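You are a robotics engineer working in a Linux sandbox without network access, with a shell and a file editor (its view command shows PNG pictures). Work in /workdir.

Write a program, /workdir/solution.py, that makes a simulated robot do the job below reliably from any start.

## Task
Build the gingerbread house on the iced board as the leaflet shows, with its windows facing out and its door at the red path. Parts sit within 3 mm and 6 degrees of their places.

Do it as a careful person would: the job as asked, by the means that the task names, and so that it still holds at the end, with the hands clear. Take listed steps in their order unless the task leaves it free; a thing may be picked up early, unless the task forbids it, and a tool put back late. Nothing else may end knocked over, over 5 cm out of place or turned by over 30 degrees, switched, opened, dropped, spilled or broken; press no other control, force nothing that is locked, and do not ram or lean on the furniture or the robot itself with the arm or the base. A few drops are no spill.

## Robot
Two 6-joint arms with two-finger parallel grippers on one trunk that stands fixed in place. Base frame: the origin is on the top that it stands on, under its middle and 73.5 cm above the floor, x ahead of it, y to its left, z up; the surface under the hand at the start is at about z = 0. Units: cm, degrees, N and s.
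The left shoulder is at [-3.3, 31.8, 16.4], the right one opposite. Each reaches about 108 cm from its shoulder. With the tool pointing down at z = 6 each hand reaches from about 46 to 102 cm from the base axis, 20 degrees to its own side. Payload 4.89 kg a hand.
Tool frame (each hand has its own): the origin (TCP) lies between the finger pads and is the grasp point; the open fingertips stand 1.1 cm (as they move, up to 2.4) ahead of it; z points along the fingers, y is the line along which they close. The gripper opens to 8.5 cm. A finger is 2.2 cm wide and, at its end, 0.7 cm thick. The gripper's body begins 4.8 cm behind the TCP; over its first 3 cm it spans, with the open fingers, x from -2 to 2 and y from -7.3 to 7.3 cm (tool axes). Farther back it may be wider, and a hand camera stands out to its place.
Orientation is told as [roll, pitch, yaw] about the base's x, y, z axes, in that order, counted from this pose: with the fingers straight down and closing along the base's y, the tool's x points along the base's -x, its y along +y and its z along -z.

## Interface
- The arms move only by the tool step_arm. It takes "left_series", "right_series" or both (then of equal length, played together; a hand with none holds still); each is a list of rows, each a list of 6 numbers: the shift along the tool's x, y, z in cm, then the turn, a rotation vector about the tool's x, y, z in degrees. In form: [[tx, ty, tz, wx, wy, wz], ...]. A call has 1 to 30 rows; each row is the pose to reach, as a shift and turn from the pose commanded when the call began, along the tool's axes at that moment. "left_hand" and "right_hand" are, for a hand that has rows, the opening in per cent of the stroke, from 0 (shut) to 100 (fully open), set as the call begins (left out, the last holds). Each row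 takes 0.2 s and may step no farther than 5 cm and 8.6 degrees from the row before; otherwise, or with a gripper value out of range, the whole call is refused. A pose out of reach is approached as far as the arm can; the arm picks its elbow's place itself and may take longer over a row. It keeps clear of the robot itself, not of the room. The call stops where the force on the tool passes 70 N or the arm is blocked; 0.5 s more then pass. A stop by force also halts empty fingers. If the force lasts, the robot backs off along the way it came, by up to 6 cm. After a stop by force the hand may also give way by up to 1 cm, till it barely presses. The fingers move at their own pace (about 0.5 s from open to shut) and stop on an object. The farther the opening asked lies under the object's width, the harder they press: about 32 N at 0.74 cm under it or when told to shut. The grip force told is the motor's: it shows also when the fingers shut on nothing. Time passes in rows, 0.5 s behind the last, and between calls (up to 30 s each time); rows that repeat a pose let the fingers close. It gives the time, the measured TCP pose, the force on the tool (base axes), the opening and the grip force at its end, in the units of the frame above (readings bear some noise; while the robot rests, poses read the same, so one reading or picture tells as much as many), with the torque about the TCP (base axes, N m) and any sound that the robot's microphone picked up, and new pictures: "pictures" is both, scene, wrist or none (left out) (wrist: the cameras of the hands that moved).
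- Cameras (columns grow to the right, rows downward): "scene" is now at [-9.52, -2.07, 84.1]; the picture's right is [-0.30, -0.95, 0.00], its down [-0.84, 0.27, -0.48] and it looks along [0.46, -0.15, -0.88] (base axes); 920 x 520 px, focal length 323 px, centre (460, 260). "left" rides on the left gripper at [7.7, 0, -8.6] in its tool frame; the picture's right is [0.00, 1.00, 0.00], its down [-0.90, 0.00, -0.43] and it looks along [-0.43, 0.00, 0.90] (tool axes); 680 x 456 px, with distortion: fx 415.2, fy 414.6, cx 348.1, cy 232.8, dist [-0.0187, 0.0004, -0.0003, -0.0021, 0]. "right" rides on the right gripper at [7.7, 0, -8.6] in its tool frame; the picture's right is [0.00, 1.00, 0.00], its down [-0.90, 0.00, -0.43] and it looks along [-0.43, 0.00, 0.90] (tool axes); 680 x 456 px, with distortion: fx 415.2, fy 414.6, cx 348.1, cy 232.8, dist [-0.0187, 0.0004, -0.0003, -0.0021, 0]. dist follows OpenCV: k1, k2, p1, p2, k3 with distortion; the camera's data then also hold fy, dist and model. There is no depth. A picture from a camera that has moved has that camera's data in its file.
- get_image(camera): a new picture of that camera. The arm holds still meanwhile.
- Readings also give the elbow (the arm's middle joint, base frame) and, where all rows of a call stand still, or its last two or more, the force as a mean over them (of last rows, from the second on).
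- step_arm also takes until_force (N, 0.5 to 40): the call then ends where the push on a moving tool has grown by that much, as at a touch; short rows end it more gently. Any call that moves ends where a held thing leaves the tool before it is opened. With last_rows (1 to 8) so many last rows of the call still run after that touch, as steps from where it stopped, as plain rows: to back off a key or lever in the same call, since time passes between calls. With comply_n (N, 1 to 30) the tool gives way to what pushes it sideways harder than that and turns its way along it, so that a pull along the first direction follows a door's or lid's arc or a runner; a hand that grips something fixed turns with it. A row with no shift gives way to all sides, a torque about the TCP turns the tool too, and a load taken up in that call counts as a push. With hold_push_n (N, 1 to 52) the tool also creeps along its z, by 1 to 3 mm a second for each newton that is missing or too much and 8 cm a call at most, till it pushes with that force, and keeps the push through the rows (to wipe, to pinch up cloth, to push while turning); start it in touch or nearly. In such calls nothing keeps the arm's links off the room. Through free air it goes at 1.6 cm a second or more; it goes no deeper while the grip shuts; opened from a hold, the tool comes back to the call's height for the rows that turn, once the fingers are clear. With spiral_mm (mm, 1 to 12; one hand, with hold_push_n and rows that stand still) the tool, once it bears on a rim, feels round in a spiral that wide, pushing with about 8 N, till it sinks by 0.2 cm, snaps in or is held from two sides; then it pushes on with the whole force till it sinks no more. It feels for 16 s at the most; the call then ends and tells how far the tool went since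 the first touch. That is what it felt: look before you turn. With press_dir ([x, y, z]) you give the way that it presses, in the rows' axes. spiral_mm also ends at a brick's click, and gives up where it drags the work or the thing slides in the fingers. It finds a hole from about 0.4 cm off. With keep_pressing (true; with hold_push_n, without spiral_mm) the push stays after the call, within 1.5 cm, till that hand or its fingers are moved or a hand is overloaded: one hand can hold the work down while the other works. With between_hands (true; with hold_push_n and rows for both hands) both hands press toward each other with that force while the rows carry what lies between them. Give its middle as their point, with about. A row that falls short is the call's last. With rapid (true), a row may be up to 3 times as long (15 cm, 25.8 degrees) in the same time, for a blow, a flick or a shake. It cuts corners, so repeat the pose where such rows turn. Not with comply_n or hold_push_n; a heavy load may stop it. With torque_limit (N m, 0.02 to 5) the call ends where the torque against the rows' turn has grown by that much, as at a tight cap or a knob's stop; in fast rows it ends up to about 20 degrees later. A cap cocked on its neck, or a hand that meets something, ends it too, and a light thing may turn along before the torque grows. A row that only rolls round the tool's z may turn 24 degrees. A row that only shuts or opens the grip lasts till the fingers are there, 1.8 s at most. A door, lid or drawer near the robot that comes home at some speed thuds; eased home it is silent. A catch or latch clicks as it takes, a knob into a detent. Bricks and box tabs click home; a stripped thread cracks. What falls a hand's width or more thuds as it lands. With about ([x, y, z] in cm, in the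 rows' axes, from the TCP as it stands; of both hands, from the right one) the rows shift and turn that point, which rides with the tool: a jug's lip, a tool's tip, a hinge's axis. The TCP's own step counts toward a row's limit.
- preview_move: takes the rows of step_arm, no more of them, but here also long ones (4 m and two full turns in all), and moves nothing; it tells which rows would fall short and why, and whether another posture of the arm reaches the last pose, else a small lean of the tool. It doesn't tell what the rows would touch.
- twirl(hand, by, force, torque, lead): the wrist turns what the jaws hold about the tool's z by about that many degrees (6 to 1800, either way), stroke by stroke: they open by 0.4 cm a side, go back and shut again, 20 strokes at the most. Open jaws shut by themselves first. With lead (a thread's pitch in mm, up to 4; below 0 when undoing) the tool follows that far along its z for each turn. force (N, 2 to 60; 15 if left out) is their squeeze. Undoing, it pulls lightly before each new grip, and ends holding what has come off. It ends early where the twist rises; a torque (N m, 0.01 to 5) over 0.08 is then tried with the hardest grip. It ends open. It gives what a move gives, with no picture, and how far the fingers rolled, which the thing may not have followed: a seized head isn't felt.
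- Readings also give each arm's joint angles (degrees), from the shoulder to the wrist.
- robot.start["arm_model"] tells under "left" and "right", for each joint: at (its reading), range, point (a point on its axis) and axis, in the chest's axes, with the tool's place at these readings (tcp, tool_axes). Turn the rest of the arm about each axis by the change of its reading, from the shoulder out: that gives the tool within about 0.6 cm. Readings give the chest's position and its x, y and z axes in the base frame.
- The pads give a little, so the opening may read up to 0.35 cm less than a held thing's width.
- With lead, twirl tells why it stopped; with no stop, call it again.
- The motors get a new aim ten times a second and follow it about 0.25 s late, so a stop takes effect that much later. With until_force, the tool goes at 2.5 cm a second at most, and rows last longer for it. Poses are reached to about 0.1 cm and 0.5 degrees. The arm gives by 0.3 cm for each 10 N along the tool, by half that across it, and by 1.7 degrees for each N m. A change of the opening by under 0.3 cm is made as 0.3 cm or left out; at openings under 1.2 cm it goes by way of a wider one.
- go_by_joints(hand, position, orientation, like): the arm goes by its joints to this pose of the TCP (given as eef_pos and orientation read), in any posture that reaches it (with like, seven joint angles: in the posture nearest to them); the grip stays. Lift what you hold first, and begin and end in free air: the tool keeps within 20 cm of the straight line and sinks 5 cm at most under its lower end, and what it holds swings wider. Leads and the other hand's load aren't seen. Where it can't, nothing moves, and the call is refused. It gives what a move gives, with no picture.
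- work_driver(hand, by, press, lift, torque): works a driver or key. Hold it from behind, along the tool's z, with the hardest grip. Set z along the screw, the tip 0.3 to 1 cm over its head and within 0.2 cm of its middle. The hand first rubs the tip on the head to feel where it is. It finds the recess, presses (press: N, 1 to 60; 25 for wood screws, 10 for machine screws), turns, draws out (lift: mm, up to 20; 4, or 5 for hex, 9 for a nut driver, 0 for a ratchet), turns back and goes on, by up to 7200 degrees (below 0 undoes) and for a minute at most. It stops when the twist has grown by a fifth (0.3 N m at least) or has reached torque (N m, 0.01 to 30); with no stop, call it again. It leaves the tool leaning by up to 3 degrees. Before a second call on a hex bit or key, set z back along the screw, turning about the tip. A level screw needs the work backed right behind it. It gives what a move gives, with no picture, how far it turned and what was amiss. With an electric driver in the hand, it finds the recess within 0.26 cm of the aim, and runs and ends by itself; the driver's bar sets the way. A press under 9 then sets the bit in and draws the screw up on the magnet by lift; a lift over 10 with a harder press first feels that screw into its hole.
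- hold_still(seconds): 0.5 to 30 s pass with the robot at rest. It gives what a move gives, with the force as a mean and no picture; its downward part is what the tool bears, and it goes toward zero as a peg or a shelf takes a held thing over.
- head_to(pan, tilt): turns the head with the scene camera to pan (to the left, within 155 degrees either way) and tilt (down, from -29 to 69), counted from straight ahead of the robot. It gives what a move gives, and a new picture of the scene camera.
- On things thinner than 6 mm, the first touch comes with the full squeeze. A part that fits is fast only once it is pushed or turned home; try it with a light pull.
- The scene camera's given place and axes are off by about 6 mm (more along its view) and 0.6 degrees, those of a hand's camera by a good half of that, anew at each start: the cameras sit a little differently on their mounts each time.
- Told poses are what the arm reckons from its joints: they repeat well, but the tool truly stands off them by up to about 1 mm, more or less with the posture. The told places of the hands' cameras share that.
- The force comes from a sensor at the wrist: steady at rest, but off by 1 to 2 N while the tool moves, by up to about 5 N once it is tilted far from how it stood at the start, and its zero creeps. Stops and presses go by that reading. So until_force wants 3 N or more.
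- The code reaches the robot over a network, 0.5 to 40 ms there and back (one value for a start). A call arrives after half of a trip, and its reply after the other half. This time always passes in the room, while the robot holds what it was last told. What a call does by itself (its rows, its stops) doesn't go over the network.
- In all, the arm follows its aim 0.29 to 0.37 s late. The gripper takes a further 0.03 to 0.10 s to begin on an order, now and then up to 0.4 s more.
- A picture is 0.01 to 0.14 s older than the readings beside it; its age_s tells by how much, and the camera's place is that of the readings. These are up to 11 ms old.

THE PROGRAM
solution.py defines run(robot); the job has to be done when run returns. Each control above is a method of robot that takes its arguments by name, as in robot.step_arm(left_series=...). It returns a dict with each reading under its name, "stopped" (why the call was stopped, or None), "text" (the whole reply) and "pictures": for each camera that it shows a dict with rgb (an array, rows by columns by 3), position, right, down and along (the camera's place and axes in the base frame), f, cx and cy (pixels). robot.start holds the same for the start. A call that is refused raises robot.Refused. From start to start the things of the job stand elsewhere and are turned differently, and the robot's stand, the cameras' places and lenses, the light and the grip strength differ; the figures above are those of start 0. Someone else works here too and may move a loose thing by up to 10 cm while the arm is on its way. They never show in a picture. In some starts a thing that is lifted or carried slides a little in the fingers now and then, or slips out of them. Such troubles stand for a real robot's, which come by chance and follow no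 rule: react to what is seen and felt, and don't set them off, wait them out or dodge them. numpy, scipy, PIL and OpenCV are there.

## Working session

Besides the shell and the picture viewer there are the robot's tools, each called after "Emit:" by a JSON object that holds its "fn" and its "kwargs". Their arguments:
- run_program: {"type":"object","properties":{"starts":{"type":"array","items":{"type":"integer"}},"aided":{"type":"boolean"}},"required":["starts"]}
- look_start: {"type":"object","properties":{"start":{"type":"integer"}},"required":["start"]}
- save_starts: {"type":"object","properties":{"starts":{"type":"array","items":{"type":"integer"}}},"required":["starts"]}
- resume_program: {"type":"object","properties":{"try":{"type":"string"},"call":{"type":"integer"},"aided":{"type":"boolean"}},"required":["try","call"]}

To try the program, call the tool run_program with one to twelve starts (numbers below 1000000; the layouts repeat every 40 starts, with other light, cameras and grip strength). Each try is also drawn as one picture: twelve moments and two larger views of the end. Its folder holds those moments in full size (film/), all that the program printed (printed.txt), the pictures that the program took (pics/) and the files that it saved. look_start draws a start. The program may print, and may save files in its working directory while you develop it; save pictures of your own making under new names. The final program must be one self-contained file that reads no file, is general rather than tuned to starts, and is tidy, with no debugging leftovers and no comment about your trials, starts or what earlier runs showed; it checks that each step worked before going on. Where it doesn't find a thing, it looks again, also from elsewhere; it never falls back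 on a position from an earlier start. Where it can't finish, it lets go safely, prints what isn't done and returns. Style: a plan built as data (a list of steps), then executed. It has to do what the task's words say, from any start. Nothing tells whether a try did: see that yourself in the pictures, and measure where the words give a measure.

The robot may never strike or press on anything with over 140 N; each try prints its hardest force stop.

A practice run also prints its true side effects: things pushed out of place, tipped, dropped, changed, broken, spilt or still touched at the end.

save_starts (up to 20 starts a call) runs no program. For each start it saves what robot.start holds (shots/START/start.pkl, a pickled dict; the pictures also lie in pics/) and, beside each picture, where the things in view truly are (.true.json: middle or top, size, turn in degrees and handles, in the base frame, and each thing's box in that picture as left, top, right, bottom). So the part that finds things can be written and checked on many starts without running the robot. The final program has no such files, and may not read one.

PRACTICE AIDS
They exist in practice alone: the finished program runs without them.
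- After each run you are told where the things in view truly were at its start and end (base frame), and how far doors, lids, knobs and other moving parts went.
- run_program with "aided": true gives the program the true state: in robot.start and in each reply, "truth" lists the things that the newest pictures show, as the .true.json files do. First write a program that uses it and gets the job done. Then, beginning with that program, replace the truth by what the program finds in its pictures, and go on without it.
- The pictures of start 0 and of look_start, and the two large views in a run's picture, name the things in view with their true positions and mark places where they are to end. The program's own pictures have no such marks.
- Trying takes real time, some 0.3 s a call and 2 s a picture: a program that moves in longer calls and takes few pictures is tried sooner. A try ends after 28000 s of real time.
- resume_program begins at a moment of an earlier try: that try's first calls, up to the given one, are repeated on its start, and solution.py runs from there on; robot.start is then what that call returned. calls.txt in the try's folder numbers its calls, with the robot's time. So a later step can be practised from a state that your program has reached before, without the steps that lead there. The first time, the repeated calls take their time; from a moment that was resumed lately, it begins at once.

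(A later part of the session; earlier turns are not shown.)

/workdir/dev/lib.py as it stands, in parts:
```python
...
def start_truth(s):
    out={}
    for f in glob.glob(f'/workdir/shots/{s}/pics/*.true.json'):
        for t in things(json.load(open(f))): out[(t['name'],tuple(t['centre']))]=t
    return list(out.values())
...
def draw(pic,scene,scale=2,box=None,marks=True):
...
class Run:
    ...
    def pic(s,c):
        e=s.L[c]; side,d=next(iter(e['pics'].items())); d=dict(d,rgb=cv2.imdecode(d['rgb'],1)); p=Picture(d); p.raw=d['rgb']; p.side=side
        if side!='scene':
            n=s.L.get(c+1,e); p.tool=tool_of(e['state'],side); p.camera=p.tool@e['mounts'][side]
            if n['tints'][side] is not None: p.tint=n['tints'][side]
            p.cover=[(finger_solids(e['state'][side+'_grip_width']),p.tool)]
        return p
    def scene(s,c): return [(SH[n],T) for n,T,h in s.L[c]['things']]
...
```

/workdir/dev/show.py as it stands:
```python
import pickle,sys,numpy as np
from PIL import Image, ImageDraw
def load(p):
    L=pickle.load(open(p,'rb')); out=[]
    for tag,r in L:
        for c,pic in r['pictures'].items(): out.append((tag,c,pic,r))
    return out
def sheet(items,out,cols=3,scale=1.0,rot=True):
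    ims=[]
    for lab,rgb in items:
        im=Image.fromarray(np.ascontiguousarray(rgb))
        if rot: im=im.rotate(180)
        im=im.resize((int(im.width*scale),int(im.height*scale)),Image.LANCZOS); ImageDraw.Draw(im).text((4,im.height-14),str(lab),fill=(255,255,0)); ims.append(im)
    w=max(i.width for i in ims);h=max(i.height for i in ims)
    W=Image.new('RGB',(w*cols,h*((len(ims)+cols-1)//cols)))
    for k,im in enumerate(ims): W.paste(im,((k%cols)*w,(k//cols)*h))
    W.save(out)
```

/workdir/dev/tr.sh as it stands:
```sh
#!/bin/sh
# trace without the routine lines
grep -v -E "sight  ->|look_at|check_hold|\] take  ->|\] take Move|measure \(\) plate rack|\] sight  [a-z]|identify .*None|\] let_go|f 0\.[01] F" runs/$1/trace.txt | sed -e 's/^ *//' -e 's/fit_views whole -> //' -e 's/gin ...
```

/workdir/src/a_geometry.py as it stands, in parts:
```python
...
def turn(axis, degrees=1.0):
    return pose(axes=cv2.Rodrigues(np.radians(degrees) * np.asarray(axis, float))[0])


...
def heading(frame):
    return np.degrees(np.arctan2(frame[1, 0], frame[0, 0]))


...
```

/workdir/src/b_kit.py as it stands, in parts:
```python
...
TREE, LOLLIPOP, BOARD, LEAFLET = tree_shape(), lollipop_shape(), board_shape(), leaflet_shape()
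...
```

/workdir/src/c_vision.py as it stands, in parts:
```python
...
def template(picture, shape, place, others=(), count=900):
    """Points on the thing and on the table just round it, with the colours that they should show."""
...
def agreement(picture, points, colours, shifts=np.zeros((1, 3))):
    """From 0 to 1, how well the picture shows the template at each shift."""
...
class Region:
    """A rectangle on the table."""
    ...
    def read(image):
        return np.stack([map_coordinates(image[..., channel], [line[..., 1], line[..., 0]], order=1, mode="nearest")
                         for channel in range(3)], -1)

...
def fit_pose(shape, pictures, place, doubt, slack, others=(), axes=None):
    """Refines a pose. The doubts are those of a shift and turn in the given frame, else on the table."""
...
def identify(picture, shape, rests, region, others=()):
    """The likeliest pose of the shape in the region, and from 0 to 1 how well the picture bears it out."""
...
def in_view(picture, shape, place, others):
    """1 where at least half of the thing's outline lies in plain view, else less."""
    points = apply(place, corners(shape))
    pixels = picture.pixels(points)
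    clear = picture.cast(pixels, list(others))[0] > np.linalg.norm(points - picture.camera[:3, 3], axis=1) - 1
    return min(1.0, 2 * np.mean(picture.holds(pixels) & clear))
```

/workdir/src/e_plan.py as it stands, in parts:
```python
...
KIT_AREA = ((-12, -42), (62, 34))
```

```bash
cd /workdir && ls runs | tail -12; dev/tr.sh 012_start0 | tail -50; cat dev/lib.py dev/see.py
```

```text
010_start0
010_start14
010_start22
011_start0
012_start0
012_start1
012_start10
012_start11
012_start15
012_start3
012_start6
012_start8
[38 140s] seat left wall <-3.60,-0.00,1.40 h-90.0 t0.0> 0.70
[39 146s]   TRUE held off (tool) [0.02 0.01 0.4 ] yaw 180.0 tilt 0 vs <38.12,-11.70,3.20 h179.7 t0.3>
[39 146s] Fit([-0.03 -0.    0.02 -0.08 -0.04  0.  ] share 0.80 n582) 
[39 146s] iced stone board -> <38.06,-15.32,0.03 h-90.4 t0.1> 
[40 147s]   TRUE held off (tool) [ 0.02 -0.01  0.45] yaw 180.0 tilt 0 vs <38.12,-11.68,2.55 h179.7 t0.3>
[41 151s]   . left w 0.56 f 12.6 F [2.1, -0.1, 0.8] z 8.1 stopped in row 17 (left hand): the force on the tool changed by as muc 
[41 151s]   TRUE held off (tool) [-0.01  0.05  0.44] yaw 180.0 tilt 0 vs <38.10,-11.76,1.84 h179.4 t0.5>
[41 151s] lower left wall <38.09,-11.72,1.42 h179.6 t0.1> [0. 0. 1.] .. 6 -> 0.42 
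[42 152s]   TRUE held off (tool) [0.07 0.06 0.44] yaw 180.0 tilt 0 vs <38.08,-11.67,2.34 h179.5 t0.3>
[43 153s]   TRUE held off (tool) [0.06 0.   0.42] yaw 180.0 tilt 0 vs <37.84,-11.69,2.62 h180.0 t0.6>
[44 154s]   . left w 0.56 f 12.4 F [-0.1, 0.1, 0.2] z 8.66 stopped in row 7 (left hand): the force on the tool changed by as much 
[44 154s]   TRUE held off (tool) [ 0.06 -0.03  0.4 ] yaw 179.0 tilt 1 vs <37.95,-11.79,2.40 h179.2 t0.5>
[44 154s] lower left wall <37.94,-11.72,1.42 h179.6 t0.1> [0. 0. 1.] .. 6 -> 0.98 
[45 155s]   TRUE held off (tool) [0.02 0.06 0.42] yaw 180.0 tilt 0 vs <37.95,-11.67,2.52 h179.7 t0.5>
[46 156s]   TRUE held off (tool) [0.1  0.06 0.44] yaw 180.0 tilt 1 vs <38.20,-11.76,2.54 h179.7 t0.1>
[47 160s]   . left w 0.56 f 12.7 F [-0.4, 0.1, 0.8] z 8.04 stopped in row 17 (left hand): the force on the tool changed by as muc 
[47 160s]   TRUE held off (tool) [0.04 0.02 0.38] yaw 180.0 tilt 0 vs <38.25,-11.72,1.78 h179.7 t0.1>
[47 160s] lower left wall <38.24,-11.72,1.42 h179.6 t0.1> [0. 0. 1.] .. 6 -> 0.36 
[48 161s]   TRUE held off (tool) [0.06 0.04 0.4 ] yaw 180.0 tilt 0 vs <38.26,-11.64,2.50 h179.7 t0.1>
[49 162s]   TRUE held off (tool) [ 0.03 -0.01  0.46] yaw 180.0 tilt 0 vs <38.13,-11.89,2.56 h179.7 t0.1>
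[50 166s]   . left w 0.56 f 12.8 F [0.1, 1.0, 0.8] z 8.06 stopped in row 17 (left hand): the force on the tool changed by as muc 
[50 166s]   TRUE held off (tool) [-0.02  0.04  0.4 ] yaw 180.0 tilt 1 vs <38.08,-11.84,1.80 h179.5 t0.1>
[50 166s] lower left wall <38.09,-11.87,1.42 h179.6 t0.1> [0. 0. 1.] .. 6 -> 0.38 
[51 167s]   TRUE held off (tool) [0.04 0.02 0.44] yaw 180.0 tilt 0 vs <38.04,-11.94,2.54 h179.5 t0.4>
[52 168s]   TRUE held off (tool) [0.02 0.06 0.4 ] yaw 180.0 tilt 0 vs <38.12,-11.58,2.50 h179.5 t0.4>
[53 172s]   . left w 0.56 f 13.2 F [-0.6, 0.1, 1.1] z 8.07 stopped in row 17 (left hand): the force on the tool changed by as muc 
[53 172s]   TRUE held off (tool) [-0.01  0.03  0.41] yaw 180.0 tilt 0 vs <38.09,-11.63,1.81 h179.5 t0.0>
[53 172s] lower left wall <38.09,-11.57,1.42 h179.6 t0.1> [0. 0. 1.] .. 6 -> 0.39 
[54 173s]   TRUE held off (tool) [ 0.03 -0.05  0.42] yaw 180.0 tilt 0 vs <38.13,-11.45,2.52 h179.5 t0.0>
[55 174s]   TRUE held off (tool) [ 0.04 -0.06  0.41] yaw 180.0 tilt 0 vs <37.74,-11.74,2.51 h179.4 t0.1>
[56 177s]   . left w 0.56 f 12.6 F [-0.1, 0.4, 0.0] z 8.37 stopped in row 12 (left hand): the force on the tool changed by as muc 
[56 177s]   TRUE held off (tool) [0.09 0.01 0.31] yaw -180.0 tilt 3 vs <37.88,-11.71,2.11 h-180.0 t0.2>
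[56 177s] lower left wall <37.79,-11.72,1.42 h179.6 t0.1> [0. 0. 1.] .. 6 -> 0.69 
[57 178s]   TRUE held off (tool) [0.09 0.06 0.37] yaw 179.0 tilt 3 vs <37.69,-11.76,2.57 h179.5 t0.1>
[58 179s]   TRUE held off (tool) [0.1  0.04 0.35] yaw 180.0 tilt 3 vs <38.39,-11.64,2.55 h179.5 t0.2>
[59 182s]   . left w 0.56 f 12.6 F [-0.4, 0.4, 0.5] z 8.23 stopped in row 14 (left hand): the force on the tool changed by as muc 
[59 182s]   TRUE held off (tool) [0.06 0.06 0.37] yaw 180.0 tilt 2 vs <38.37,-11.77,1.97 h179.8 t0.4>
[59 182s] lower left wall <38.39,-11.72,1.42 h179.6 t0.1> [0. 0. 1.] .. 6 -> 0.55 
[60 183s]   TRUE held off (tool) [ 0.13 -0.01  0.32] yaw 180.0 tilt 3 vs <38.42,-11.69,2.52 h179.5 t0.3>
[61 184s]   TRUE held off (tool) [0.08 0.03 0.35] yaw 180.0 tilt 3 vs <38.08,-11.93,2.55 h179.6 t0.1>
[62 187s]   . left w 0.6 f 13.0 F [0.3, 3.2, -1.4] z 8.54 stopped in row 9 (left hand): the force on the tool changed by as much 
[62 187s]   TRUE held off (tool) [0.12 0.07 0.38] yaw 180.0 tilt 3 vs <38.13,-11.98,2.28 h179.7 t0.3>
[62 187s] lower left wall <38.09,-12.02,1.42 h179.6 t0.1> [0. 0. 1.] .. 6 -> 0.86 
[63 188s]   TRUE held off (tool) [0.04 0.08 0.32] yaw -180.0 tilt 2 vs <38.04,-12.09,2.62 h179.7 t0.2>
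[64 189s]   TRUE held off (tool) [0.06 0.04 0.37] yaw 179.0 tilt 2 vs <38.16,-11.56,2.47 h179.5 t0.5>
[65 192s]   . left w 0.6 f 12.8 F [0.5, -1.8, 0.7] z 8.37 stopped in row 13 (left hand): the force on the tool changed by as muc 
[65 192s]   TRUE held off (tool) [ 0.07 -0.03  0.31] yaw 179.0 tilt 4 vs <38.05,-11.49,2.11 h179.5 t0.6>
[65 192s] lower left wall <38.09,-11.42,1.42 h179.6 t0.1> [0. 0. 1.] .. 6 -> 0.69 
[66 193s]   TRUE held off (tool) [ 0.1  -0.06  0.37] yaw 179.0 tilt 4 vs <38.00,-11.34,2.47 h179.2 t0.2>
[66 193s] SETBACK in seat the wall does not go in
import sys,glob,json,pickle,time,os
for f in sorted(glob.glob('/workdir/src/*.py')): exec(compile(open(f).read(),f,'exec'))
from PIL import Image, ImageDraw
sys.path.insert(0,'/workdir/dev')
from show import load, sheet
np.set_printoptions(precision=3,suppress=True,linewidth=170)
SH={'iced stone board':BOARD,'gingerbread wall':WALL,'door gable':DOOR_GABLE,'window gable':WINDOW_GABLE,'gingerbread roof':ROOF,'pink ridge wafer':WAFER,'red chimney':CHIMNEY,'biscuit tree':TREE,'orange lollipop':LOLLIPOP,'gingerbread leaflet':LEAFLET}
def things(t): return t['things'] if isinstance(t,dict) else t
def start_truth(s):
    out={}
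    for f in glob.glob(f'/workdir/shots/{s}/pics/*.true.json'):
        for t in things(json.load(open(f))): out[(t['name'],tuple(t['centre']))]=t
    return list(out.values())
def tpose(t):
    sh=SH[t['name']]; c=np.array(t['centre'],float)
    if sh is LOLLIPOP: return None
    return pose([c[0],c[1],t['foot_top_z'][0]])@turn(Z,t['yaw'])
def draw(pic,scene,scale=2,box=None,marks=True):
    im=np.clip(pic.rgb,0,255).astype('u1'); im=cv2.resize(im,None,fx=scale,fy=scale,interpolation=cv2.INTER_CUBIC)
    for k,(sh,T) in enumerate(scene):
        P,px,n,a,b=borders(pic,sh,T,[(s.solids,t) for j,(s,t) in enumerate(scene) if j!=k])
        if not len(P): continue
        off,ok=find_borders(pic,px,n,a,b,2)
        for p,o,g in zip(px,off,ok):
            cv2.circle(im,tuple(np.rint((p+.5)*scale-.5).astype(int)),1,(0,255,0) if g and abs(o)<1.2 else (255,0,255),-1)
    if box is not None: im=im[int(box[1]*scale):int(box[3]*scale),int(box[0]*scale):int(box[2]*scale)]
    return im
def crop_box(pic,sh,T,pad=25):
    o=pic.pixels(apply(T,corners(sh))); return np.r_[np.maximum(o.min(0)-pad,0),np.minimum(o.max(0)+pad,pic.size)]
COLS=np.array([(90,130,200),(255,255,255),(60,60,60),(140,70,20),(220,180,110),(255,130,200),(220,0,0),(0,200,0),(255,140,0),(255,255,0)])
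def classmap(p): return (p.chances().astype('f4')@COLS).clip(0,255).astype('u1')
def tool_of(r,side): return pose(r[side+'_eef_pos'],Rotation.from_euler('xyz',r[side+'_orientation'],degrees=True).as_matrix()@DOWN)
def wpic(d,mount=None,tint=None):
    tag,c,pic,r=d; p=Picture(pic); p.tool=tool_of(r,c)
    if mount is not None: p.camera=p.tool@mount
    if tint is not None: p.tint=tint
    p.cover=[(finger_solids(r[c+'_grip_width']),p.tool)]
    return p
SH.update({'plate rack':PLATE_RACK,'tree rack':TREE_RACK})
class Run:
    def __init__(s,name): s.L={e['call']:e for e in pickle.load(open(f'/workdir/runs/{name}/log.pkl','rb'))}
    def pic(s,c):
        e=s.L[c]; side,d=next(iter(e['pics'].items())); d=dict(d,rgb=cv2.imdecode(d['rgb'],1)); p=Picture(d); p.raw=d['rgb']; p.side=side
        if side!='scene':
            n=s.L.get(c+1,e); p.tool=tool_of(e['state'],side); p.camera=p.tool@e['mounts'][side]
            if n['tints'][side] is not None: p.tint=n['tints'][side]
            p.cover=[(finger_solids(e['state'][side+'_grip_width']),p.tool)]
        return p
    def scene(s,c): return [(SH[n],T) for n,T,h in s.L[c]['things']]
    def withpics(s,a=0,b=9999): return [c for c,e in s.L.items() if e['pics'] and a<=c<=b]
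    def truth(s,c):
        t=s.L[c]['state'].get('truth'); return things(t) if t else []
# see.py run [o] calls...   (o: overlay the model)
exec(open('/workdir/dev/lib.py').read())
R=Run(sys.argv[1]); a=sys.argv[2:]; over=a[0]=='o'; a=a[over:]; C=[]
for x in a: C+=R.withpics(*map(int,x.split('-'))) if '-' in x else [int(x)]
ims=[]
for c in C:
    p=R.pic(c); im=draw(p,R.scene(c),1) if over else p.raw
    ims.append((f"{c} {p.side} {'/'.join(R.L[c]['stack'][-2:])}",im if p.side=='scene' else im[::-1,::-1]))
n=len(ims); sheet(ims,'/tmp/a.png',2 if n<=4 else 3 if n<=9 else 4,1.2 if n<=2 else 1 if n<=4 else .8 if n<=9 else .62,False)
```

```bash
cd /workdir && dev/tr.sh 012_start0 | grep -B3 -A8 "take " | head -40;  dev/tr.sh 012_start0 | grep -n "TRUE" | head -3; echo ----3; dev/tr.sh 012_start3 150 | grep -E "TRUE|seat |lower|SETB" | awk '{print}' | tail -62 | head -36
```

```text
35:[38 140s]   TRUE held off (tool) [ 0.05 -0.01 -0.02] yaw -90.0 tilt 0 vs <28.49,6.48,3.68 h-89.5 t0.6>
37:[39 146s]   TRUE held off (tool) [0.02 0.01 0.4 ] yaw 180.0 tilt 0 vs <38.12,-11.70,3.20 h179.7 t0.3>
40:[40 147s]   TRUE held off (tool) [ 0.02 -0.01  0.45] yaw 180.0 tilt 0 vs <38.12,-11.68,2.55 h179.7 t0.3>
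----3
[96 286s] seat right roof <-3.36,0.00,8.11 h180.0 t40.0> 1.00
[97 292s]   TRUE held off (tool) [-0.05  0.05  0.28] yaw 88.0 tilt 41 vs <34.93,-4.91,9.77 h89.9 t40.1>
[98 293s]   TRUE held off (tool) [-0.08  0.03  0.22] yaw 87.0 tilt 41 vs <34.93,-5.42,9.09 h89.0 t40.3>
[99 298s]   TRUE held off (tool) [-0.02 -0.02  0.28] yaw 90.0 tilt 40 vs <35.00,-6.20,8.25 h89.2 t39.6>
[99 298s] lower right roof <34.96,-6.34,8.04 h89.4 t40.0> [0.01 0.64 0.77] .. 6 -> 0.25 
[100 299s]   TRUE held off (tool) [-0.06  0.08  0.32] yaw 90.0 tilt 40 vs <34.89,-5.39,9.09 h89.3 t40.0>
[101 300s]   TRUE held off (tool) [-0.09  0.01  0.31] yaw 91.0 tilt 40 vs <35.04,-5.35,9.04 h89.9 t40.0>
[102 305s]   TRUE held off (tool) [-0.08 -0.02  0.24] yaw 91.0 tilt 40 vs <34.97,-6.09,8.19 h89.3 t40.0>
[102 305s] lower right roof <34.96,-6.23,7.94 h89.4 t40.0> [0.01 0.64 0.77] .. 6 -> 0.28 
[103 306s]   TRUE held off (tool) [-0.09  0.01  0.24] yaw 91.0 tilt 41 vs <34.94,-5.30,8.99 h89.3 t40.0>
[104 307s]   TRUE held off (tool) [-0.07  0.03  0.22] yaw 91.0 tilt 41 vs <34.93,-5.53,9.19 h89.3 t40.1>
[105 312s]   TRUE held off (tool) [-0.04 -0.01  0.23] yaw 91.0 tilt 40 vs <34.98,-6.33,8.30 h89.8 t40.0>
[105 312s] lower right roof <34.96,-6.46,8.13 h89.4 t40.0> [0.01 0.64 0.77] .. 6 -> 0.21 
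[106 313s]   TRUE held off (tool) [-0.1  -0.05  0.24] yaw 91.0 tilt 40 vs <34.98,-5.57,9.17 h89.3 t40.0>
[107 314s]   TRUE held off (tool) [-0.09 -0.02  0.22] yaw 91.0 tilt 40 vs <34.87,-5.40,9.17 h89.4 t40.0>
[108 317s]   TRUE held off (tool) [-0.13  0.05  0.26] yaw 90.0 tilt 44 vs <34.79,-5.87,8.60 h89.4 t40.0>
[108 317s] lower right roof <34.81,-6.34,8.04 h89.4 t40.0> [0.01 0.64 0.77] .. 6 -> 0.74 
[109 318s]   TRUE held off (tool) [-0.12 -0.01  0.28] yaw 90.0 tilt 44 vs <34.84,-5.44,9.10 h89.3 t40.0>
[110 319s]   TRUE held off (tool) [-0.09  0.08  0.2 ] yaw 90.0 tilt 44 vs <35.08,-5.45,9.08 h89.4 t40.0>
[111 324s]   TRUE held off (tool) [-0.06  0.    0.18] yaw 91.0 tilt 40 vs <35.16,-6.25,8.16 h89.3 t40.1>
[111 324s] lower right roof <35.11,-6.34,8.04 h89.4 t40.0> [0.01 0.64 0.77] .. 6 -> 0.16 
[121 344s]   TRUE held off (tool) [ 0.02 -0.04 -0.  ] yaw -107.0 tilt 0 vs <3.84,-29.32,1.91 h-106.3 t0.3>
[121 344s] seat right roof <3.36,0.00,8.11 h-0.0 t40.0> 1.00
[122 351s]   TRUE held off (tool) [ 0.07  0.02 -0.04] yaw -91.0 tilt 47 vs <34.81,-14.36,9.90 h-90.3 t39.9>
[123 352s]   TRUE held off (tool) [ 0.15  0.01 -0.07] yaw -92.0 tilt 47 vs <34.94,-14.53,9.77 h-90.7 t40.1>
[124 353s]   TRUE held off (tool) [ 0.06  0.   -0.  ] yaw -92.0 tilt 47 vs <34.92,-13.95,9.25 h-90.7 t40.1>
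[125 358s]   TRUE held off (tool) [ 0.03 -0.   -0.07] yaw -88.0 tilt 40 vs <34.93,-13.21,8.38 h-90.7 t40.0>
[125 358s] lower right roof <34.93,-13.05,8.14 h-90.6 t40.1> [-0.01 -0.64  0.77] .. 6 -> 0.29 
[126 360s]   TRUE held off (tool) [ 0.01  0.03 -0.07] yaw -88.0 tilt 40 vs <34.89,-14.00,9.09 h-90.7 t40.1>
[127 360s]   TRUE held off (tool) [ 0.07  0.04 -0.07] yaw -88.0 tilt 40 vs <34.99,-14.06,9.08 h-90.7 t40.1>
[128 365s]   TRUE held off (tool) [ 0.03  0.01 -0.06] yaw -88.0 tilt 40 vs <34.91,-13.31,8.39 h-90.7 t40.1>
[128 365s] lower right roof <34.93,-13.17,8.04 h-90.6 t40.1> [-0.01 -0.64  0.77] .. 6 -> 0.36 
[129 366s]   TRUE held off (tool) [ 0.04  0.03 -0.1 ] yaw -87.0 tilt 40 vs <34.90,-14.11,9.05 h-90.2 t40.1>
[130 367s]   TRUE held off (tool) [-0.01  0.02 -0.09] yaw -88.0 tilt 40 vs <34.90,-13.87,9.27 h-90.6 t40.0>
[131 372s]   TRUE held off (tool) [ 0.04 -0.   -0.02] yaw -88.0 tilt 39 vs <34.92,-13.13,8.43 h-90.9 t40.0>
[131 372s] lower right roof <34.94,-12.94,8.23 h-90.6 t40.1> [-0.01 -0.64  0.77] .. 6 -> 0.28 
```

```bash
cd /workdir && echo ----6; dev/tr.sh 012_start6 150 | grep -E "TRUE|seat|lower|SETB|choose|SOUND" | head -44; echo ---10;  dev/tr.sh 012_start10 150 | grep -E "TRUE|seat|lower|SETB|choose|SOUND" | grep -A22 "choose lolli"
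```

```text
----6
[24 99s] choose left wall -> (Move(0.43 right wall <28.75,7.27,0.40 h-90.0 t0.5> grasp<0.00,0.00,6.25 h-0.0 t0.0> to<40.73,-13.40,1.41 h178.8 t0.0>) T
[31 114s]   TRUE held off (tool) [-0.08 -0.02  0.03] yaw -90.0 tilt 1 vs <28.51,6.50,3.63 h-89.8 t0.7>
[31 114s] seat right wall <-3.60,0.00,1.40 h-90.0 t0.0> 0.70
[32 119s]   TRUE held off (tool) [-0.07  0.05  0.05] yaw 179.0 tilt 0 vs <40.62,-13.45,3.25 h178.6 t0.2>
[33 120s]   TRUE held off (tool) [-0.06  0.02  0.03] yaw 179.0 tilt 0 vs <40.74,-13.41,2.53 h178.7 t0.3>
[34 125s]   TRUE held off (tool) [-0.01  0.04  0.03] yaw 179.0 tilt 0 vs <40.68,-13.34,1.43 h178.6 t0.2>
[34 125s] lower right wall <40.71,-13.40,1.44 h178.8 t0.0> [ 0. -0.  1.] .. 6 -> -0.01 
[36 128s] check_seated wall
[37 130s] choose right wall -> (Move(2.49 right wall <34.46,6.47,0.45 h-90.1 t0.4> grasp<2.35,0.00,6.20 h180.0 t15.0> to<40.58,-20.60,1.41 h-1.2 t0.0>
[44 145s]   TRUE held off (tool) [0.03 0.06 0.05] yaw -90.0 tilt 0 vs <34.55,6.46,3.64 h-90.4 t0.1>
[44 145s] seat right wall <3.60,0.00,1.40 h90.0 t0.0> 0.70
[45 150s]   TRUE held off (tool) [-0.04 -0.04 -0.02] yaw -1.0 tilt 0 vs <40.54,-20.55,3.19 h-1.1 t0.3>
[46 152s]   TRUE held off (tool) [ 0.01  0.01 -0.01] yaw -1.0 tilt 1 vs <40.62,-20.71,2.49 h-1.2 t0.2>
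[47 156s]   TRUE held off (tool) [-0.01 -0.03  0.06] yaw -1.0 tilt 0 vs <40.61,-20.57,1.46 h-1.2 t0.2>
[47 156s] lower right wall <40.56,-20.60,1.39 h-1.2 t0.0> [ 0. -0.  1.] .. 6 -> 0.07 
[49 159s] check_seated wall
[50 162s] choose window gable -> (Move(1.15 right window gable <46.47,6.51,0.43 h-89.9 t0.1> grasp<0.00,0.00,8.55 h-0.0 t0.0> to<44.66,-17.08,1.41 h88
[58 180s]   TRUE held off (tool) [ 0.   -0.02  0.08] yaw -90.0 tilt 0 vs <46.48,6.55,3.63 h-90.0 t0.5>
[58 180s] seat right window gable <0.00,4.00,1.40 h180.0 t0.0> 6.00
[59 185s]   TRUE held off (tool) [0.05 0.03 0.4 ] yaw 124.0 tilt 0 vs <45.99,-13.07,10.25 h124.0 t0.2>
[60 188s]   TRUE held off (tool) [0.01 0.06 0.44] yaw 89.0 tilt 1 vs <44.64,-16.99,8.59 h88.6 t0.2>
[61 189s]   TRUE held off (tool) [0.04 0.03 0.42] yaw 89.0 tilt 0 vs <44.65,-17.06,7.87 h88.6 t0.3>
[62 196s]   TRUE held off (tool) [-0.01  0.01  0.43] yaw 89.0 tilt 1 vs <44.72,-17.09,3.58 h89.0 t0.3>
[63 200s]   TRUE held off (tool) [0.05 0.06 0.41] yaw 89.0 tilt 0 vs <44.63,-17.07,1.86 h89.0 t0.2>
[63 200s] lower right window gable <44.65,-17.05,1.41 h88.8 t0.0> [0. 0. 1.] .. 6 -> 0.45 
[64 203s]   TRUE held off (tool) [0.02 0.06 0.39] yaw 88.0 tilt 1 vs <44.65,-17.00,7.84 h88.5 t0.2>
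[65 204s]   TRUE held off (tool) [0.03 0.06 0.44] yaw 89.0 tilt 0 vs <44.65,-16.91,7.79 h89.0 t0.2>
[66 210s]   TRUE held off (tool) [-0.03  0.    0.45] yaw 88.0 tilt 1 vs <44.71,-16.85,3.60 h88.5 t0.2>
[67 213s]   TRUE held off (tool) [0.05 0.03 0.39] yaw 89.0 tilt 0 vs <44.66,-16.99,2.44 h89.0 t0.4>
[67 213s] lower right window gable <44.65,-16.90,1.41 h88.8 t0.0> [0. 0. 1.] .. 6 -> 1.03 
[68 216s]   TRUE held off (tool) [-0.02 -0.01  0.39] yaw 89.0 tilt 1 vs <44.58,-16.84,7.84 h89.0 t0.4>
[69 216s]   TRUE held off (tool) [0.08 0.09 0.4 ] yaw 88.0 tilt 1 vs <44.72,-17.16,7.85 h88.5 t0.2>
[70 223s]   TRUE held off (tool) [0.01 0.09 0.45] yaw 88.0 tilt 0 vs <44.59,-17.25,4.30 h88.5 t0.4>
[70 223s] lower right window gable <44.65,-17.20,1.41 h88.8 t0.0> [0. 0. 1.] .. 6 -> 2.89 
[71 225s]   TRUE held off (tool) [0.04 0.04 0.46] yaw 89.0 tilt 1 vs <44.68,-17.22,7.81 h89.0 t0.2>
[72 226s]   TRUE held off (tool) [0.04 0.11 0.44] yaw 89.0 tilt 1 vs <44.51,-17.02,7.79 h89.0 t0.2>
[73 232s]   TRUE held off (tool) [-0.02  0.09  0.41] yaw 89.0 tilt 1 vs <44.46,-16.99,4.26 h88.5 t0.5>
[73 232s] lower right window gable <44.50,-17.04,1.41 h88.8 t0.0> [0. 0. 1.] .. 6 -> 2.85 
[74 235s]   TRUE held off (tool) [0.01 0.04 0.42] yaw 89.0 tilt 0 vs <44.48,-17.11,7.77 h89.0 t0.2>
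[75 236s]   TRUE held off (tool) [0.06 0.07 0.38] yaw 89.0 tilt 1 vs <44.85,-17.04,7.83 h89.0 t0.2>
[76 242s]   TRUE held off (tool) [-0.01  0.04  0.42] yaw 89.0 tilt 0 vs <44.72,-17.00,4.27 h88.5 t0.4>
[76 242s] lower right window gable <44.80,-17.05,1.41 h88.8 t0.0> [0. 0. 1.] .. 6 -> 2.86 
[77 244s]   TRUE held off (tool) [0.02 0.02 0.43] yaw 89.0 tilt 1 vs <44.81,-17.10,7.78 h89.0 t0.3>
[78 245s]   TRUE held off (tool) [ 0.06 -0.    0.41] yaw 89.0 tilt 0 vs <44.70,-16.80,7.76 h88.5 t0.4>
---10
[175 484s] choose lollipop -> (Move(0.56 left orange lollipop <27.02,-38.34,1.08 h-94.2 t85.0> grasp<0.00,1.94,-0.17 h171.4 t85.0> to<31.06,-32.46,1.1
[182 499s]   TRUE held off (tool) [-0.04 -0.06  0.12] yaw -96.0 tilt 94 vs <26.66,-38.92,3.12 h-93.8 t83.1>
[183 503s]   TRUE held off (tool) [-0.05 -0.    0.06] yaw -2.0 tilt 93 vs <31.07,-32.48,3.11 h-0.3 t84.9>
[184 506s]   TRUE held off (tool) [ 0.03 -0.02  0.13] yaw -1.0 tilt 92 vs <31.10,-32.41,1.10 h0.1 t85.3>
[184 506s] lower left orange lollipop <31.06,-32.46,1.10 h0.0 t85.0> [0. 0. 1.] .. 3 -> -0.00 
[186 509s] choose lollipop -> (Move(1.70 right orange lollipop <31.06,-32.46,1.10 h0.0 t85.0> grasp<0.00,1.55,0.90 h90.0 t45.0> to<30.71,-20.24,5.71 h
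[194 532s]   TRUE held off (tool) [-0.02  0.02  0.31] yaw -2.0 tilt 95 vs <31.19,-32.57,3.16 h0.2 t81.6>
[194 532s] seat right orange lollipop <8.50,-5.80,5.70 h-75.0 t0.0> 0.70
[195 538s]   TRUE held off (tool) [0.02 0.01 0.26] yaw -175.0 tilt 32 vs <31.76,-23.79,33.36 h156.8 t33.1>
[196 542s]   TRUE held off (tool) [-0.02 -0.03  0.22] yaw -140.0 tilt 4 vs <30.63,-20.27,7.60 h-163.9 t0.3>
[197 544s]   TRUE held off (tool) [ 0.03 -0.02  0.29] yaw -140.0 tilt 3 vs <30.73,-20.28,6.78 h-163.4 t0.3>
[198 545s]   TRUE held off (tool) [-0.03 -0.02  0.29] yaw -139.0 tilt 4 vs <30.74,-20.33,6.64 h-162.9 t0.4>
[198 545s] lower right orange lollipop <30.75,-20.26,5.71 h-163.4 t0.1> [-0. -0.  1.] .. 6 -> 0.93 
[199 546s]   TRUE held off (tool) [-0.03  0.01  0.29] yaw -140.0 tilt 4 vs <30.78,-20.23,6.83 h-163.4 t0.4>
[200 547s]   TRUE held off (tool) [-0.02 -0.05  0.24] yaw -140.0 tilt 4 vs <30.62,-20.28,6.81 h-163.4 t0.3>
[201 549s]   TRUE held off (tool) [ 0.01 -0.02  0.29] yaw -140.0 tilt 3 vs <30.64,-20.29,6.66 h-163.5 t0.4>
[201 549s] lower right orange lollipop <30.61,-20.31,5.71 h-163.4 t0.1> [-0. -0.  1.] .. 6 -> 0.96 
[202 550s]   TRUE held off (tool) [ 0.07 -0.04  0.25] yaw -140.0 tilt 4 vs <30.50,-20.25,6.77 h-163.5 t0.4>
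[203 551s]   TRUE held off (tool) [ 0.01 -0.02  0.31] yaw -140.0 tilt 3 vs <30.94,-20.31,6.78 h-163.5 t0.3>
[204 552s]   TRUE held off (tool) [ 0.03 -0.04  0.29] yaw -140.0 tilt 4 vs <30.90,-20.20,6.68 h-163.4 t0.4>
[204 552s] lower right orange lollipop <30.89,-20.22,5.71 h-163.4 t0.1> [-0. -0.  1.] .. 6 -> 0.97 
[205 553s]   TRUE held off (tool) [0.   0.02 0.3 ] yaw -140.0 tilt 4 vs <30.90,-20.20,6.76 h-163.5 t0.5>
[206 554s]   TRUE held off (tool) [-0.   -0.06  0.29] yaw -139.0 tilt 4 vs <30.80,-20.41,6.85 h-163.0 t0.2>
[207 556s]   TRUE held off (tool) [ 0.04 -0.02  0.24] yaw -140.0 tilt 4 vs <30.82,-20.45,6.55 h-163.5 t0.4>
[207 556s] lower right orange lollipop <30.79,-20.41,5.71 h-163.4 t0.1> [-0. -0.  1.] .. 6 -> 0.84 
[208 557s]   TRUE held off (tool) [-0.01 -0.06  0.31] yaw -140.0 tilt 3 vs <30.80,-20.33,6.86 h-163.5 t0.2>
[209 558s]   TRUE held off (tool) [ 0.02 -0.02  0.23] yaw -140.0 tilt 3 vs <30.62,-20.15,6.73 h-163.5 t0.2>
[210 560s]   TRUE held off (tool) [-0.01  0.02  0.3 ] yaw -140.0 tilt 4 vs <30.78,-20.12,6.65 h-163.5 t0.4>
```

```bash
cd /workdir && cat > dev/t6.py <<'E'
exec(open('/workdir/dev/lib.py').read())
ims=[]
for run,cs in (('012_start0',(38,39)),('012_start6',(58,60))):
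    R=Run(run)
    for c in cs:
        p=R.pic(c); im=p.raw[::-1,::-1][:,232:432]
        ims.append(cv2.resize(im,None,fx=2,fy=2,interpolation=cv2.INTER_CUBIC))
Image.fromarray(np.hstack(ims)).save('/tmp/a.png')
E
python dev/t6.py
```

```text
(no output)
```

View /tmp/a.png

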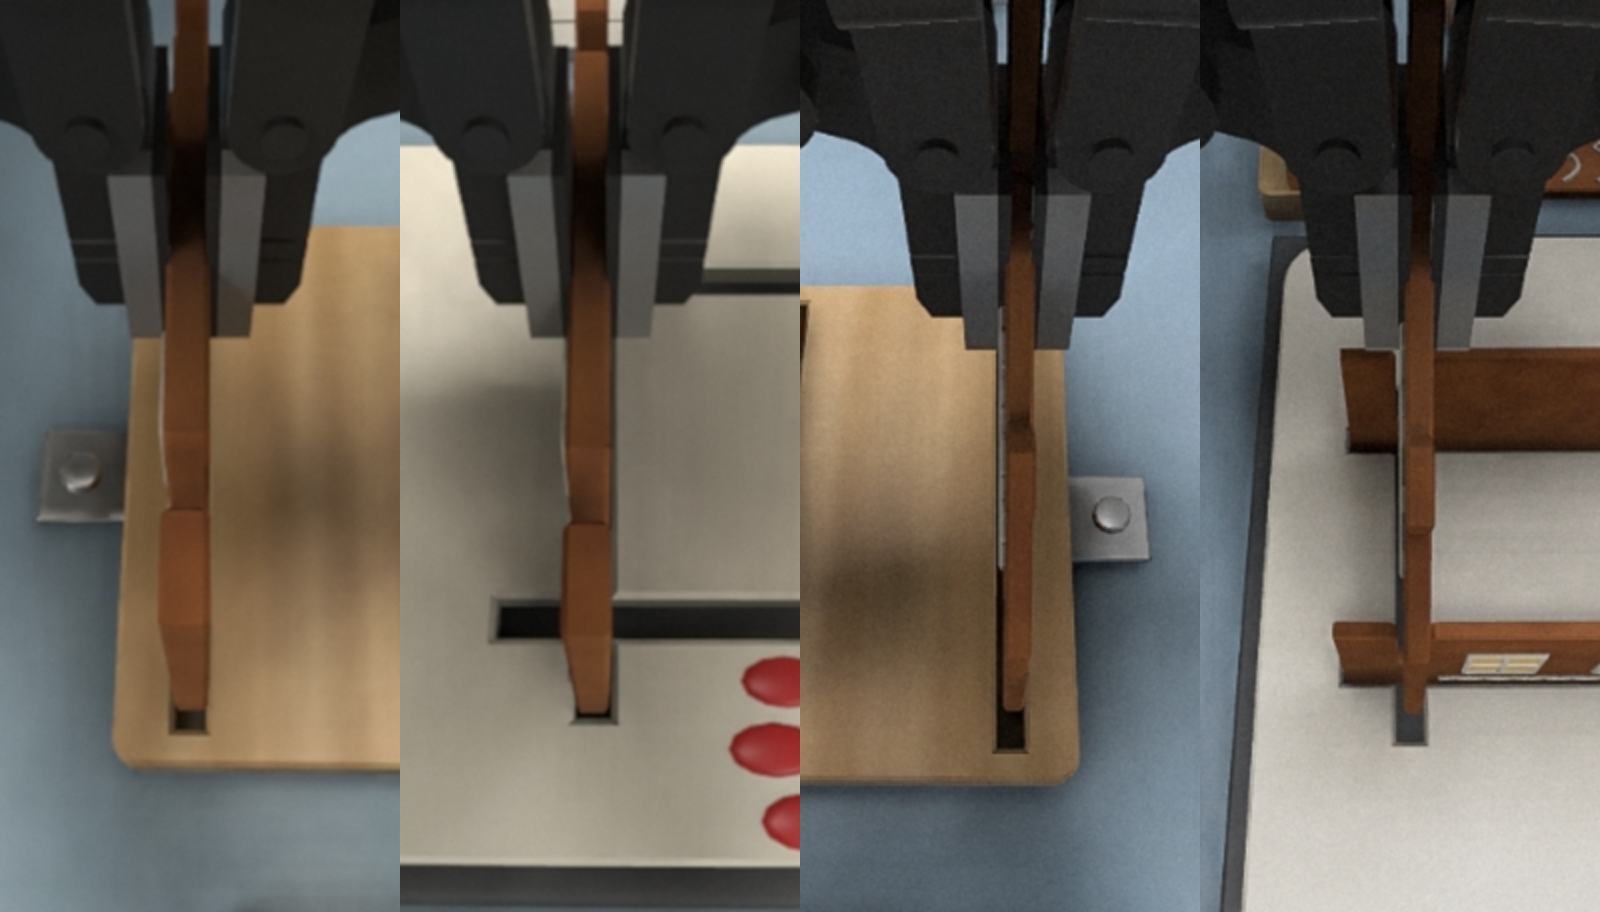

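```bash
cd /workdir && python dev/see.py 012_start10 194 196 && cp /tmp/a.png /tmp/b.png && python dev/see.py 012_start3 121 122; grep -h SOUND runs/012_*/trace.txt | sort | uniq -c | head; dev/tr.sh 012_start6 150 | grep -E "lower|SETB|SOUND" | tail -9; for s in 1 8 11 15; do dev/tr.sh 012_start$s 150 | tail -3; done
```

```text
[67 213s] lower right window gable <44.65,-16.90,1.41 h88.8 t0.0> [0. 0. 1.] .. 6 -> 1.03 
[70 223s] lower right window gable <44.65,-17.20,1.41 h88.8 t0.0> [0. 0. 1.] .. 6 -> 2.89 
[73 232s] lower right window gable <44.50,-17.04,1.41 h88.8 t0.0> [0. 0. 1.] .. 6 -> 2.85 
[76 242s] lower right window gable <44.80,-17.05,1.41 h88.8 t0.0> [0. 0. 1.] .. 6 -> 2.86 
[79 252s] lower right window gable <44.66,-16.75,1.41 h88.8 t0.0> [0. 0. 1.] .. 6 -> 3.10 
[82 261s] lower right window gable <44.64,-17.34,1.41 h88.8 t0.0> [0. 0. 1.] .. 6 -> 2.79 
[85 271s] lower right window gable <44.35,-17.04,1.41 h88.8 t0.0> [0. 0. 1.] .. 6 -> 2.57 
[88 280s] lower right window gable <44.95,-17.05,1.41 h88.8 t0.0> [0. 0. 1.] .. 6 -> 3.48 
[89 282s] SETBACK in seat the window gable does not go in
[9 34s] identify  whole -> (<43.26,-35.53,-0.38 h-90.3 t0.1> 0.65) 
[9 34s] identify  whole -> (<30.90,-32.75,-0.47 h-136.9 t0.4> 0.72) 
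[11 43s] identify  whole -> (<58.20,-9.90,-0.01 h-89.1 t0.1> 0.24) 
[10 42s] identify  whole -> (<17.82,-45.86,1.14 h127.7 t85.0> 0.07) 
[11 50s] identify  whole -> (<38.85,-37.31,-0.48 h-92.3 t0.0> 0.64) cpu2.8
[11 50s] identify  whole -> (<60.62,-28.63,0.10 h-88.0 t0.1> 0.42) 
[14 63s] identify  whole -> (<62.90,-14.34,-0.02 h-90.1 t0.0> 0.18) 
[16 73s] identify  whole -> (<0.11,-5.42,-0.01 h-85.0 t0.0> 0.01) 
[20 91s] identify  whole -> (<62.27,-22.69,0.48 h-89.4 t0.1> 0.39) 
[8 30s] identify  whole -> (<20.61,-43.19,1.04 h-76.4 t85.0> 0.52) 
[10 41s] identify  whole -> (<41.57,-14.80,-0.32 h-88.6 t0.2> 0.63) cpu3.5
[10 41s] identify  whole -> (<63.36,-8.53,-0.11 h-89.7 t0.0> 0.35) Traceback (most recent call last):
  File "/workdir/dev/see.py", line 7, in <module>
    p=R.pic(c); im=draw(p,R.scene(c),1) if over else p.raw
  File "<string>", line 43, in pic
StopIteration
```

View /tmp/b.png

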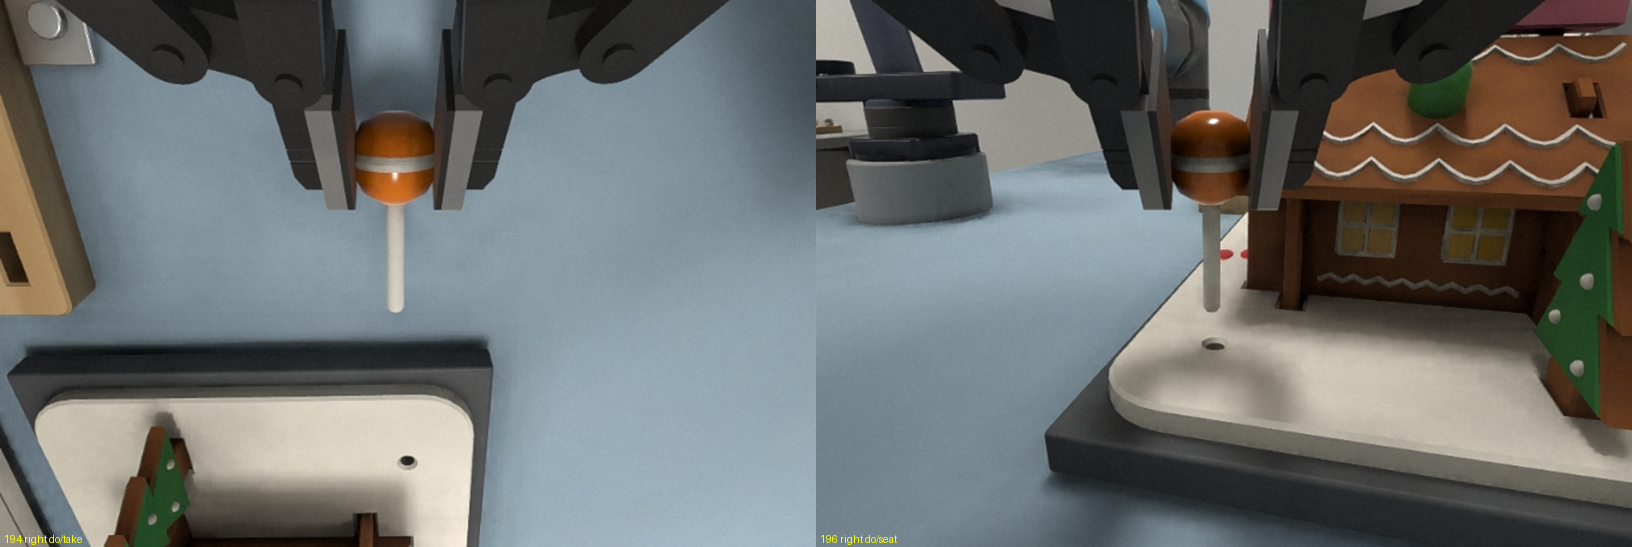

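View /tmp/a.png

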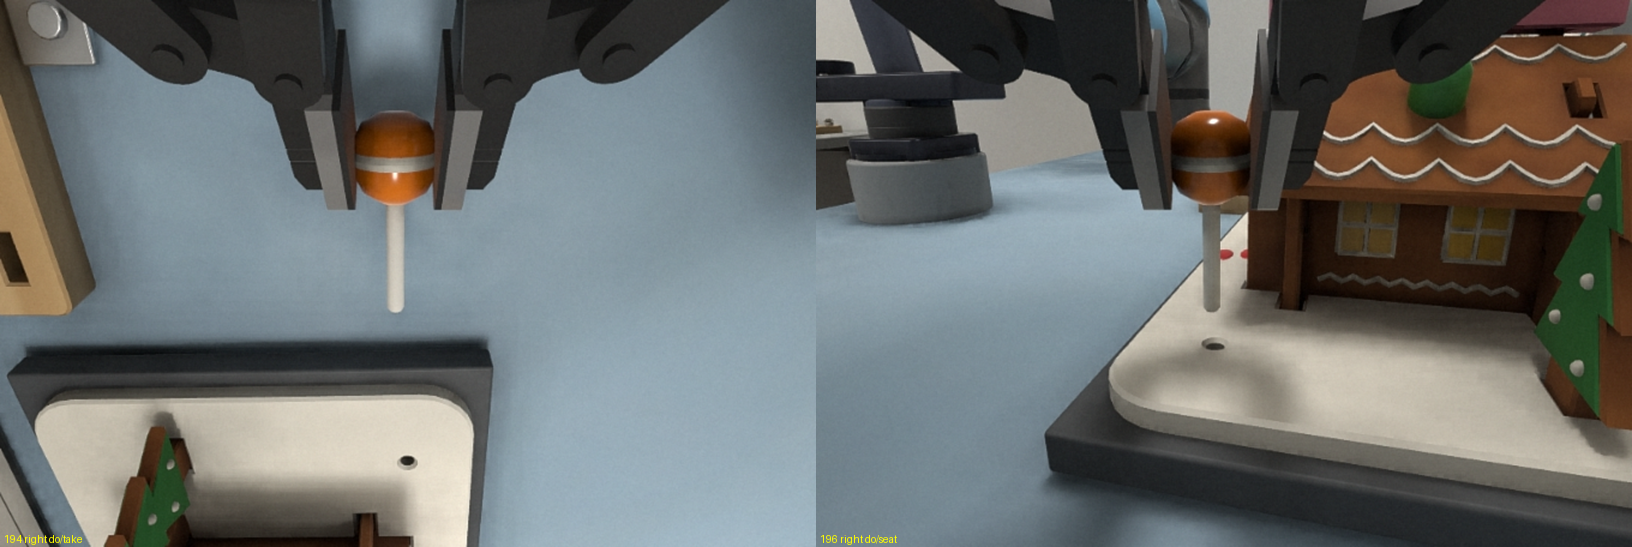

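```bash
cd /workdir && cat > dev/t7.py <<'E'
exec(open('/workdir/dev/lib.py').read())
ims=[]
for run,c in (('012_start1',11),('012_start8',11),('012_start11',20),('012_start15',10)):
    R=Run(run); p=R.pic(c); e=R.L[c]; sc=[(s.solids,T) for s,T in R.scene(c)]
    rest=[turn(Z,heading(e['bench']))]
    place,mark=identify(p,LEAFLET,rest,Region(e['bench'],*KIT_AREA),sc)
    _,fit=fit_pose(LEAFLET,[p],place,(1,1,.3,.4,.4,5),.5,sc)
    print(run,place[:3,3],mark,fit.share,agreement(p,*template(p,LEAFLET,place,sc,2500)),in_view(p,LEAFLET,place,sc),[t['centre'] for t in start_truth(int(run[9:])) if 'leaflet' in t['name']])
    ims.append((run,draw(p,[(LEAFLET,place)],1)[::-1,::-1]))
sheet(ims,'/tmp/a.png',2,.8,False)
E
python dev/t7.py
```

```text
012_start1 [58.196 -9.897 -0.006] 0.2436497214571308 0.9090909090909091 [0.715] 0.375 [[57.8, -9.7, 13.3]]
012_start8 [ 60.578 -28.619   0.122] 0.36815532790626376 0.9636363636363636 [0.612] 0.625 [[60.6, -28.3, 13.3], [62.9, 30.0, 13.3]]
012_start11 [ 62.266 -22.693   0.484] 0.3948847966462291 0.9375 [0.632] 0.625 [[62.9, -16.0, 13.3]]
012_start15 [ 43.38  -19.265  -0.151] 0.22149083249344875 0.5462962962962963 [0.536] 0.75 [[63.0, -15.4, 13.3]]
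```

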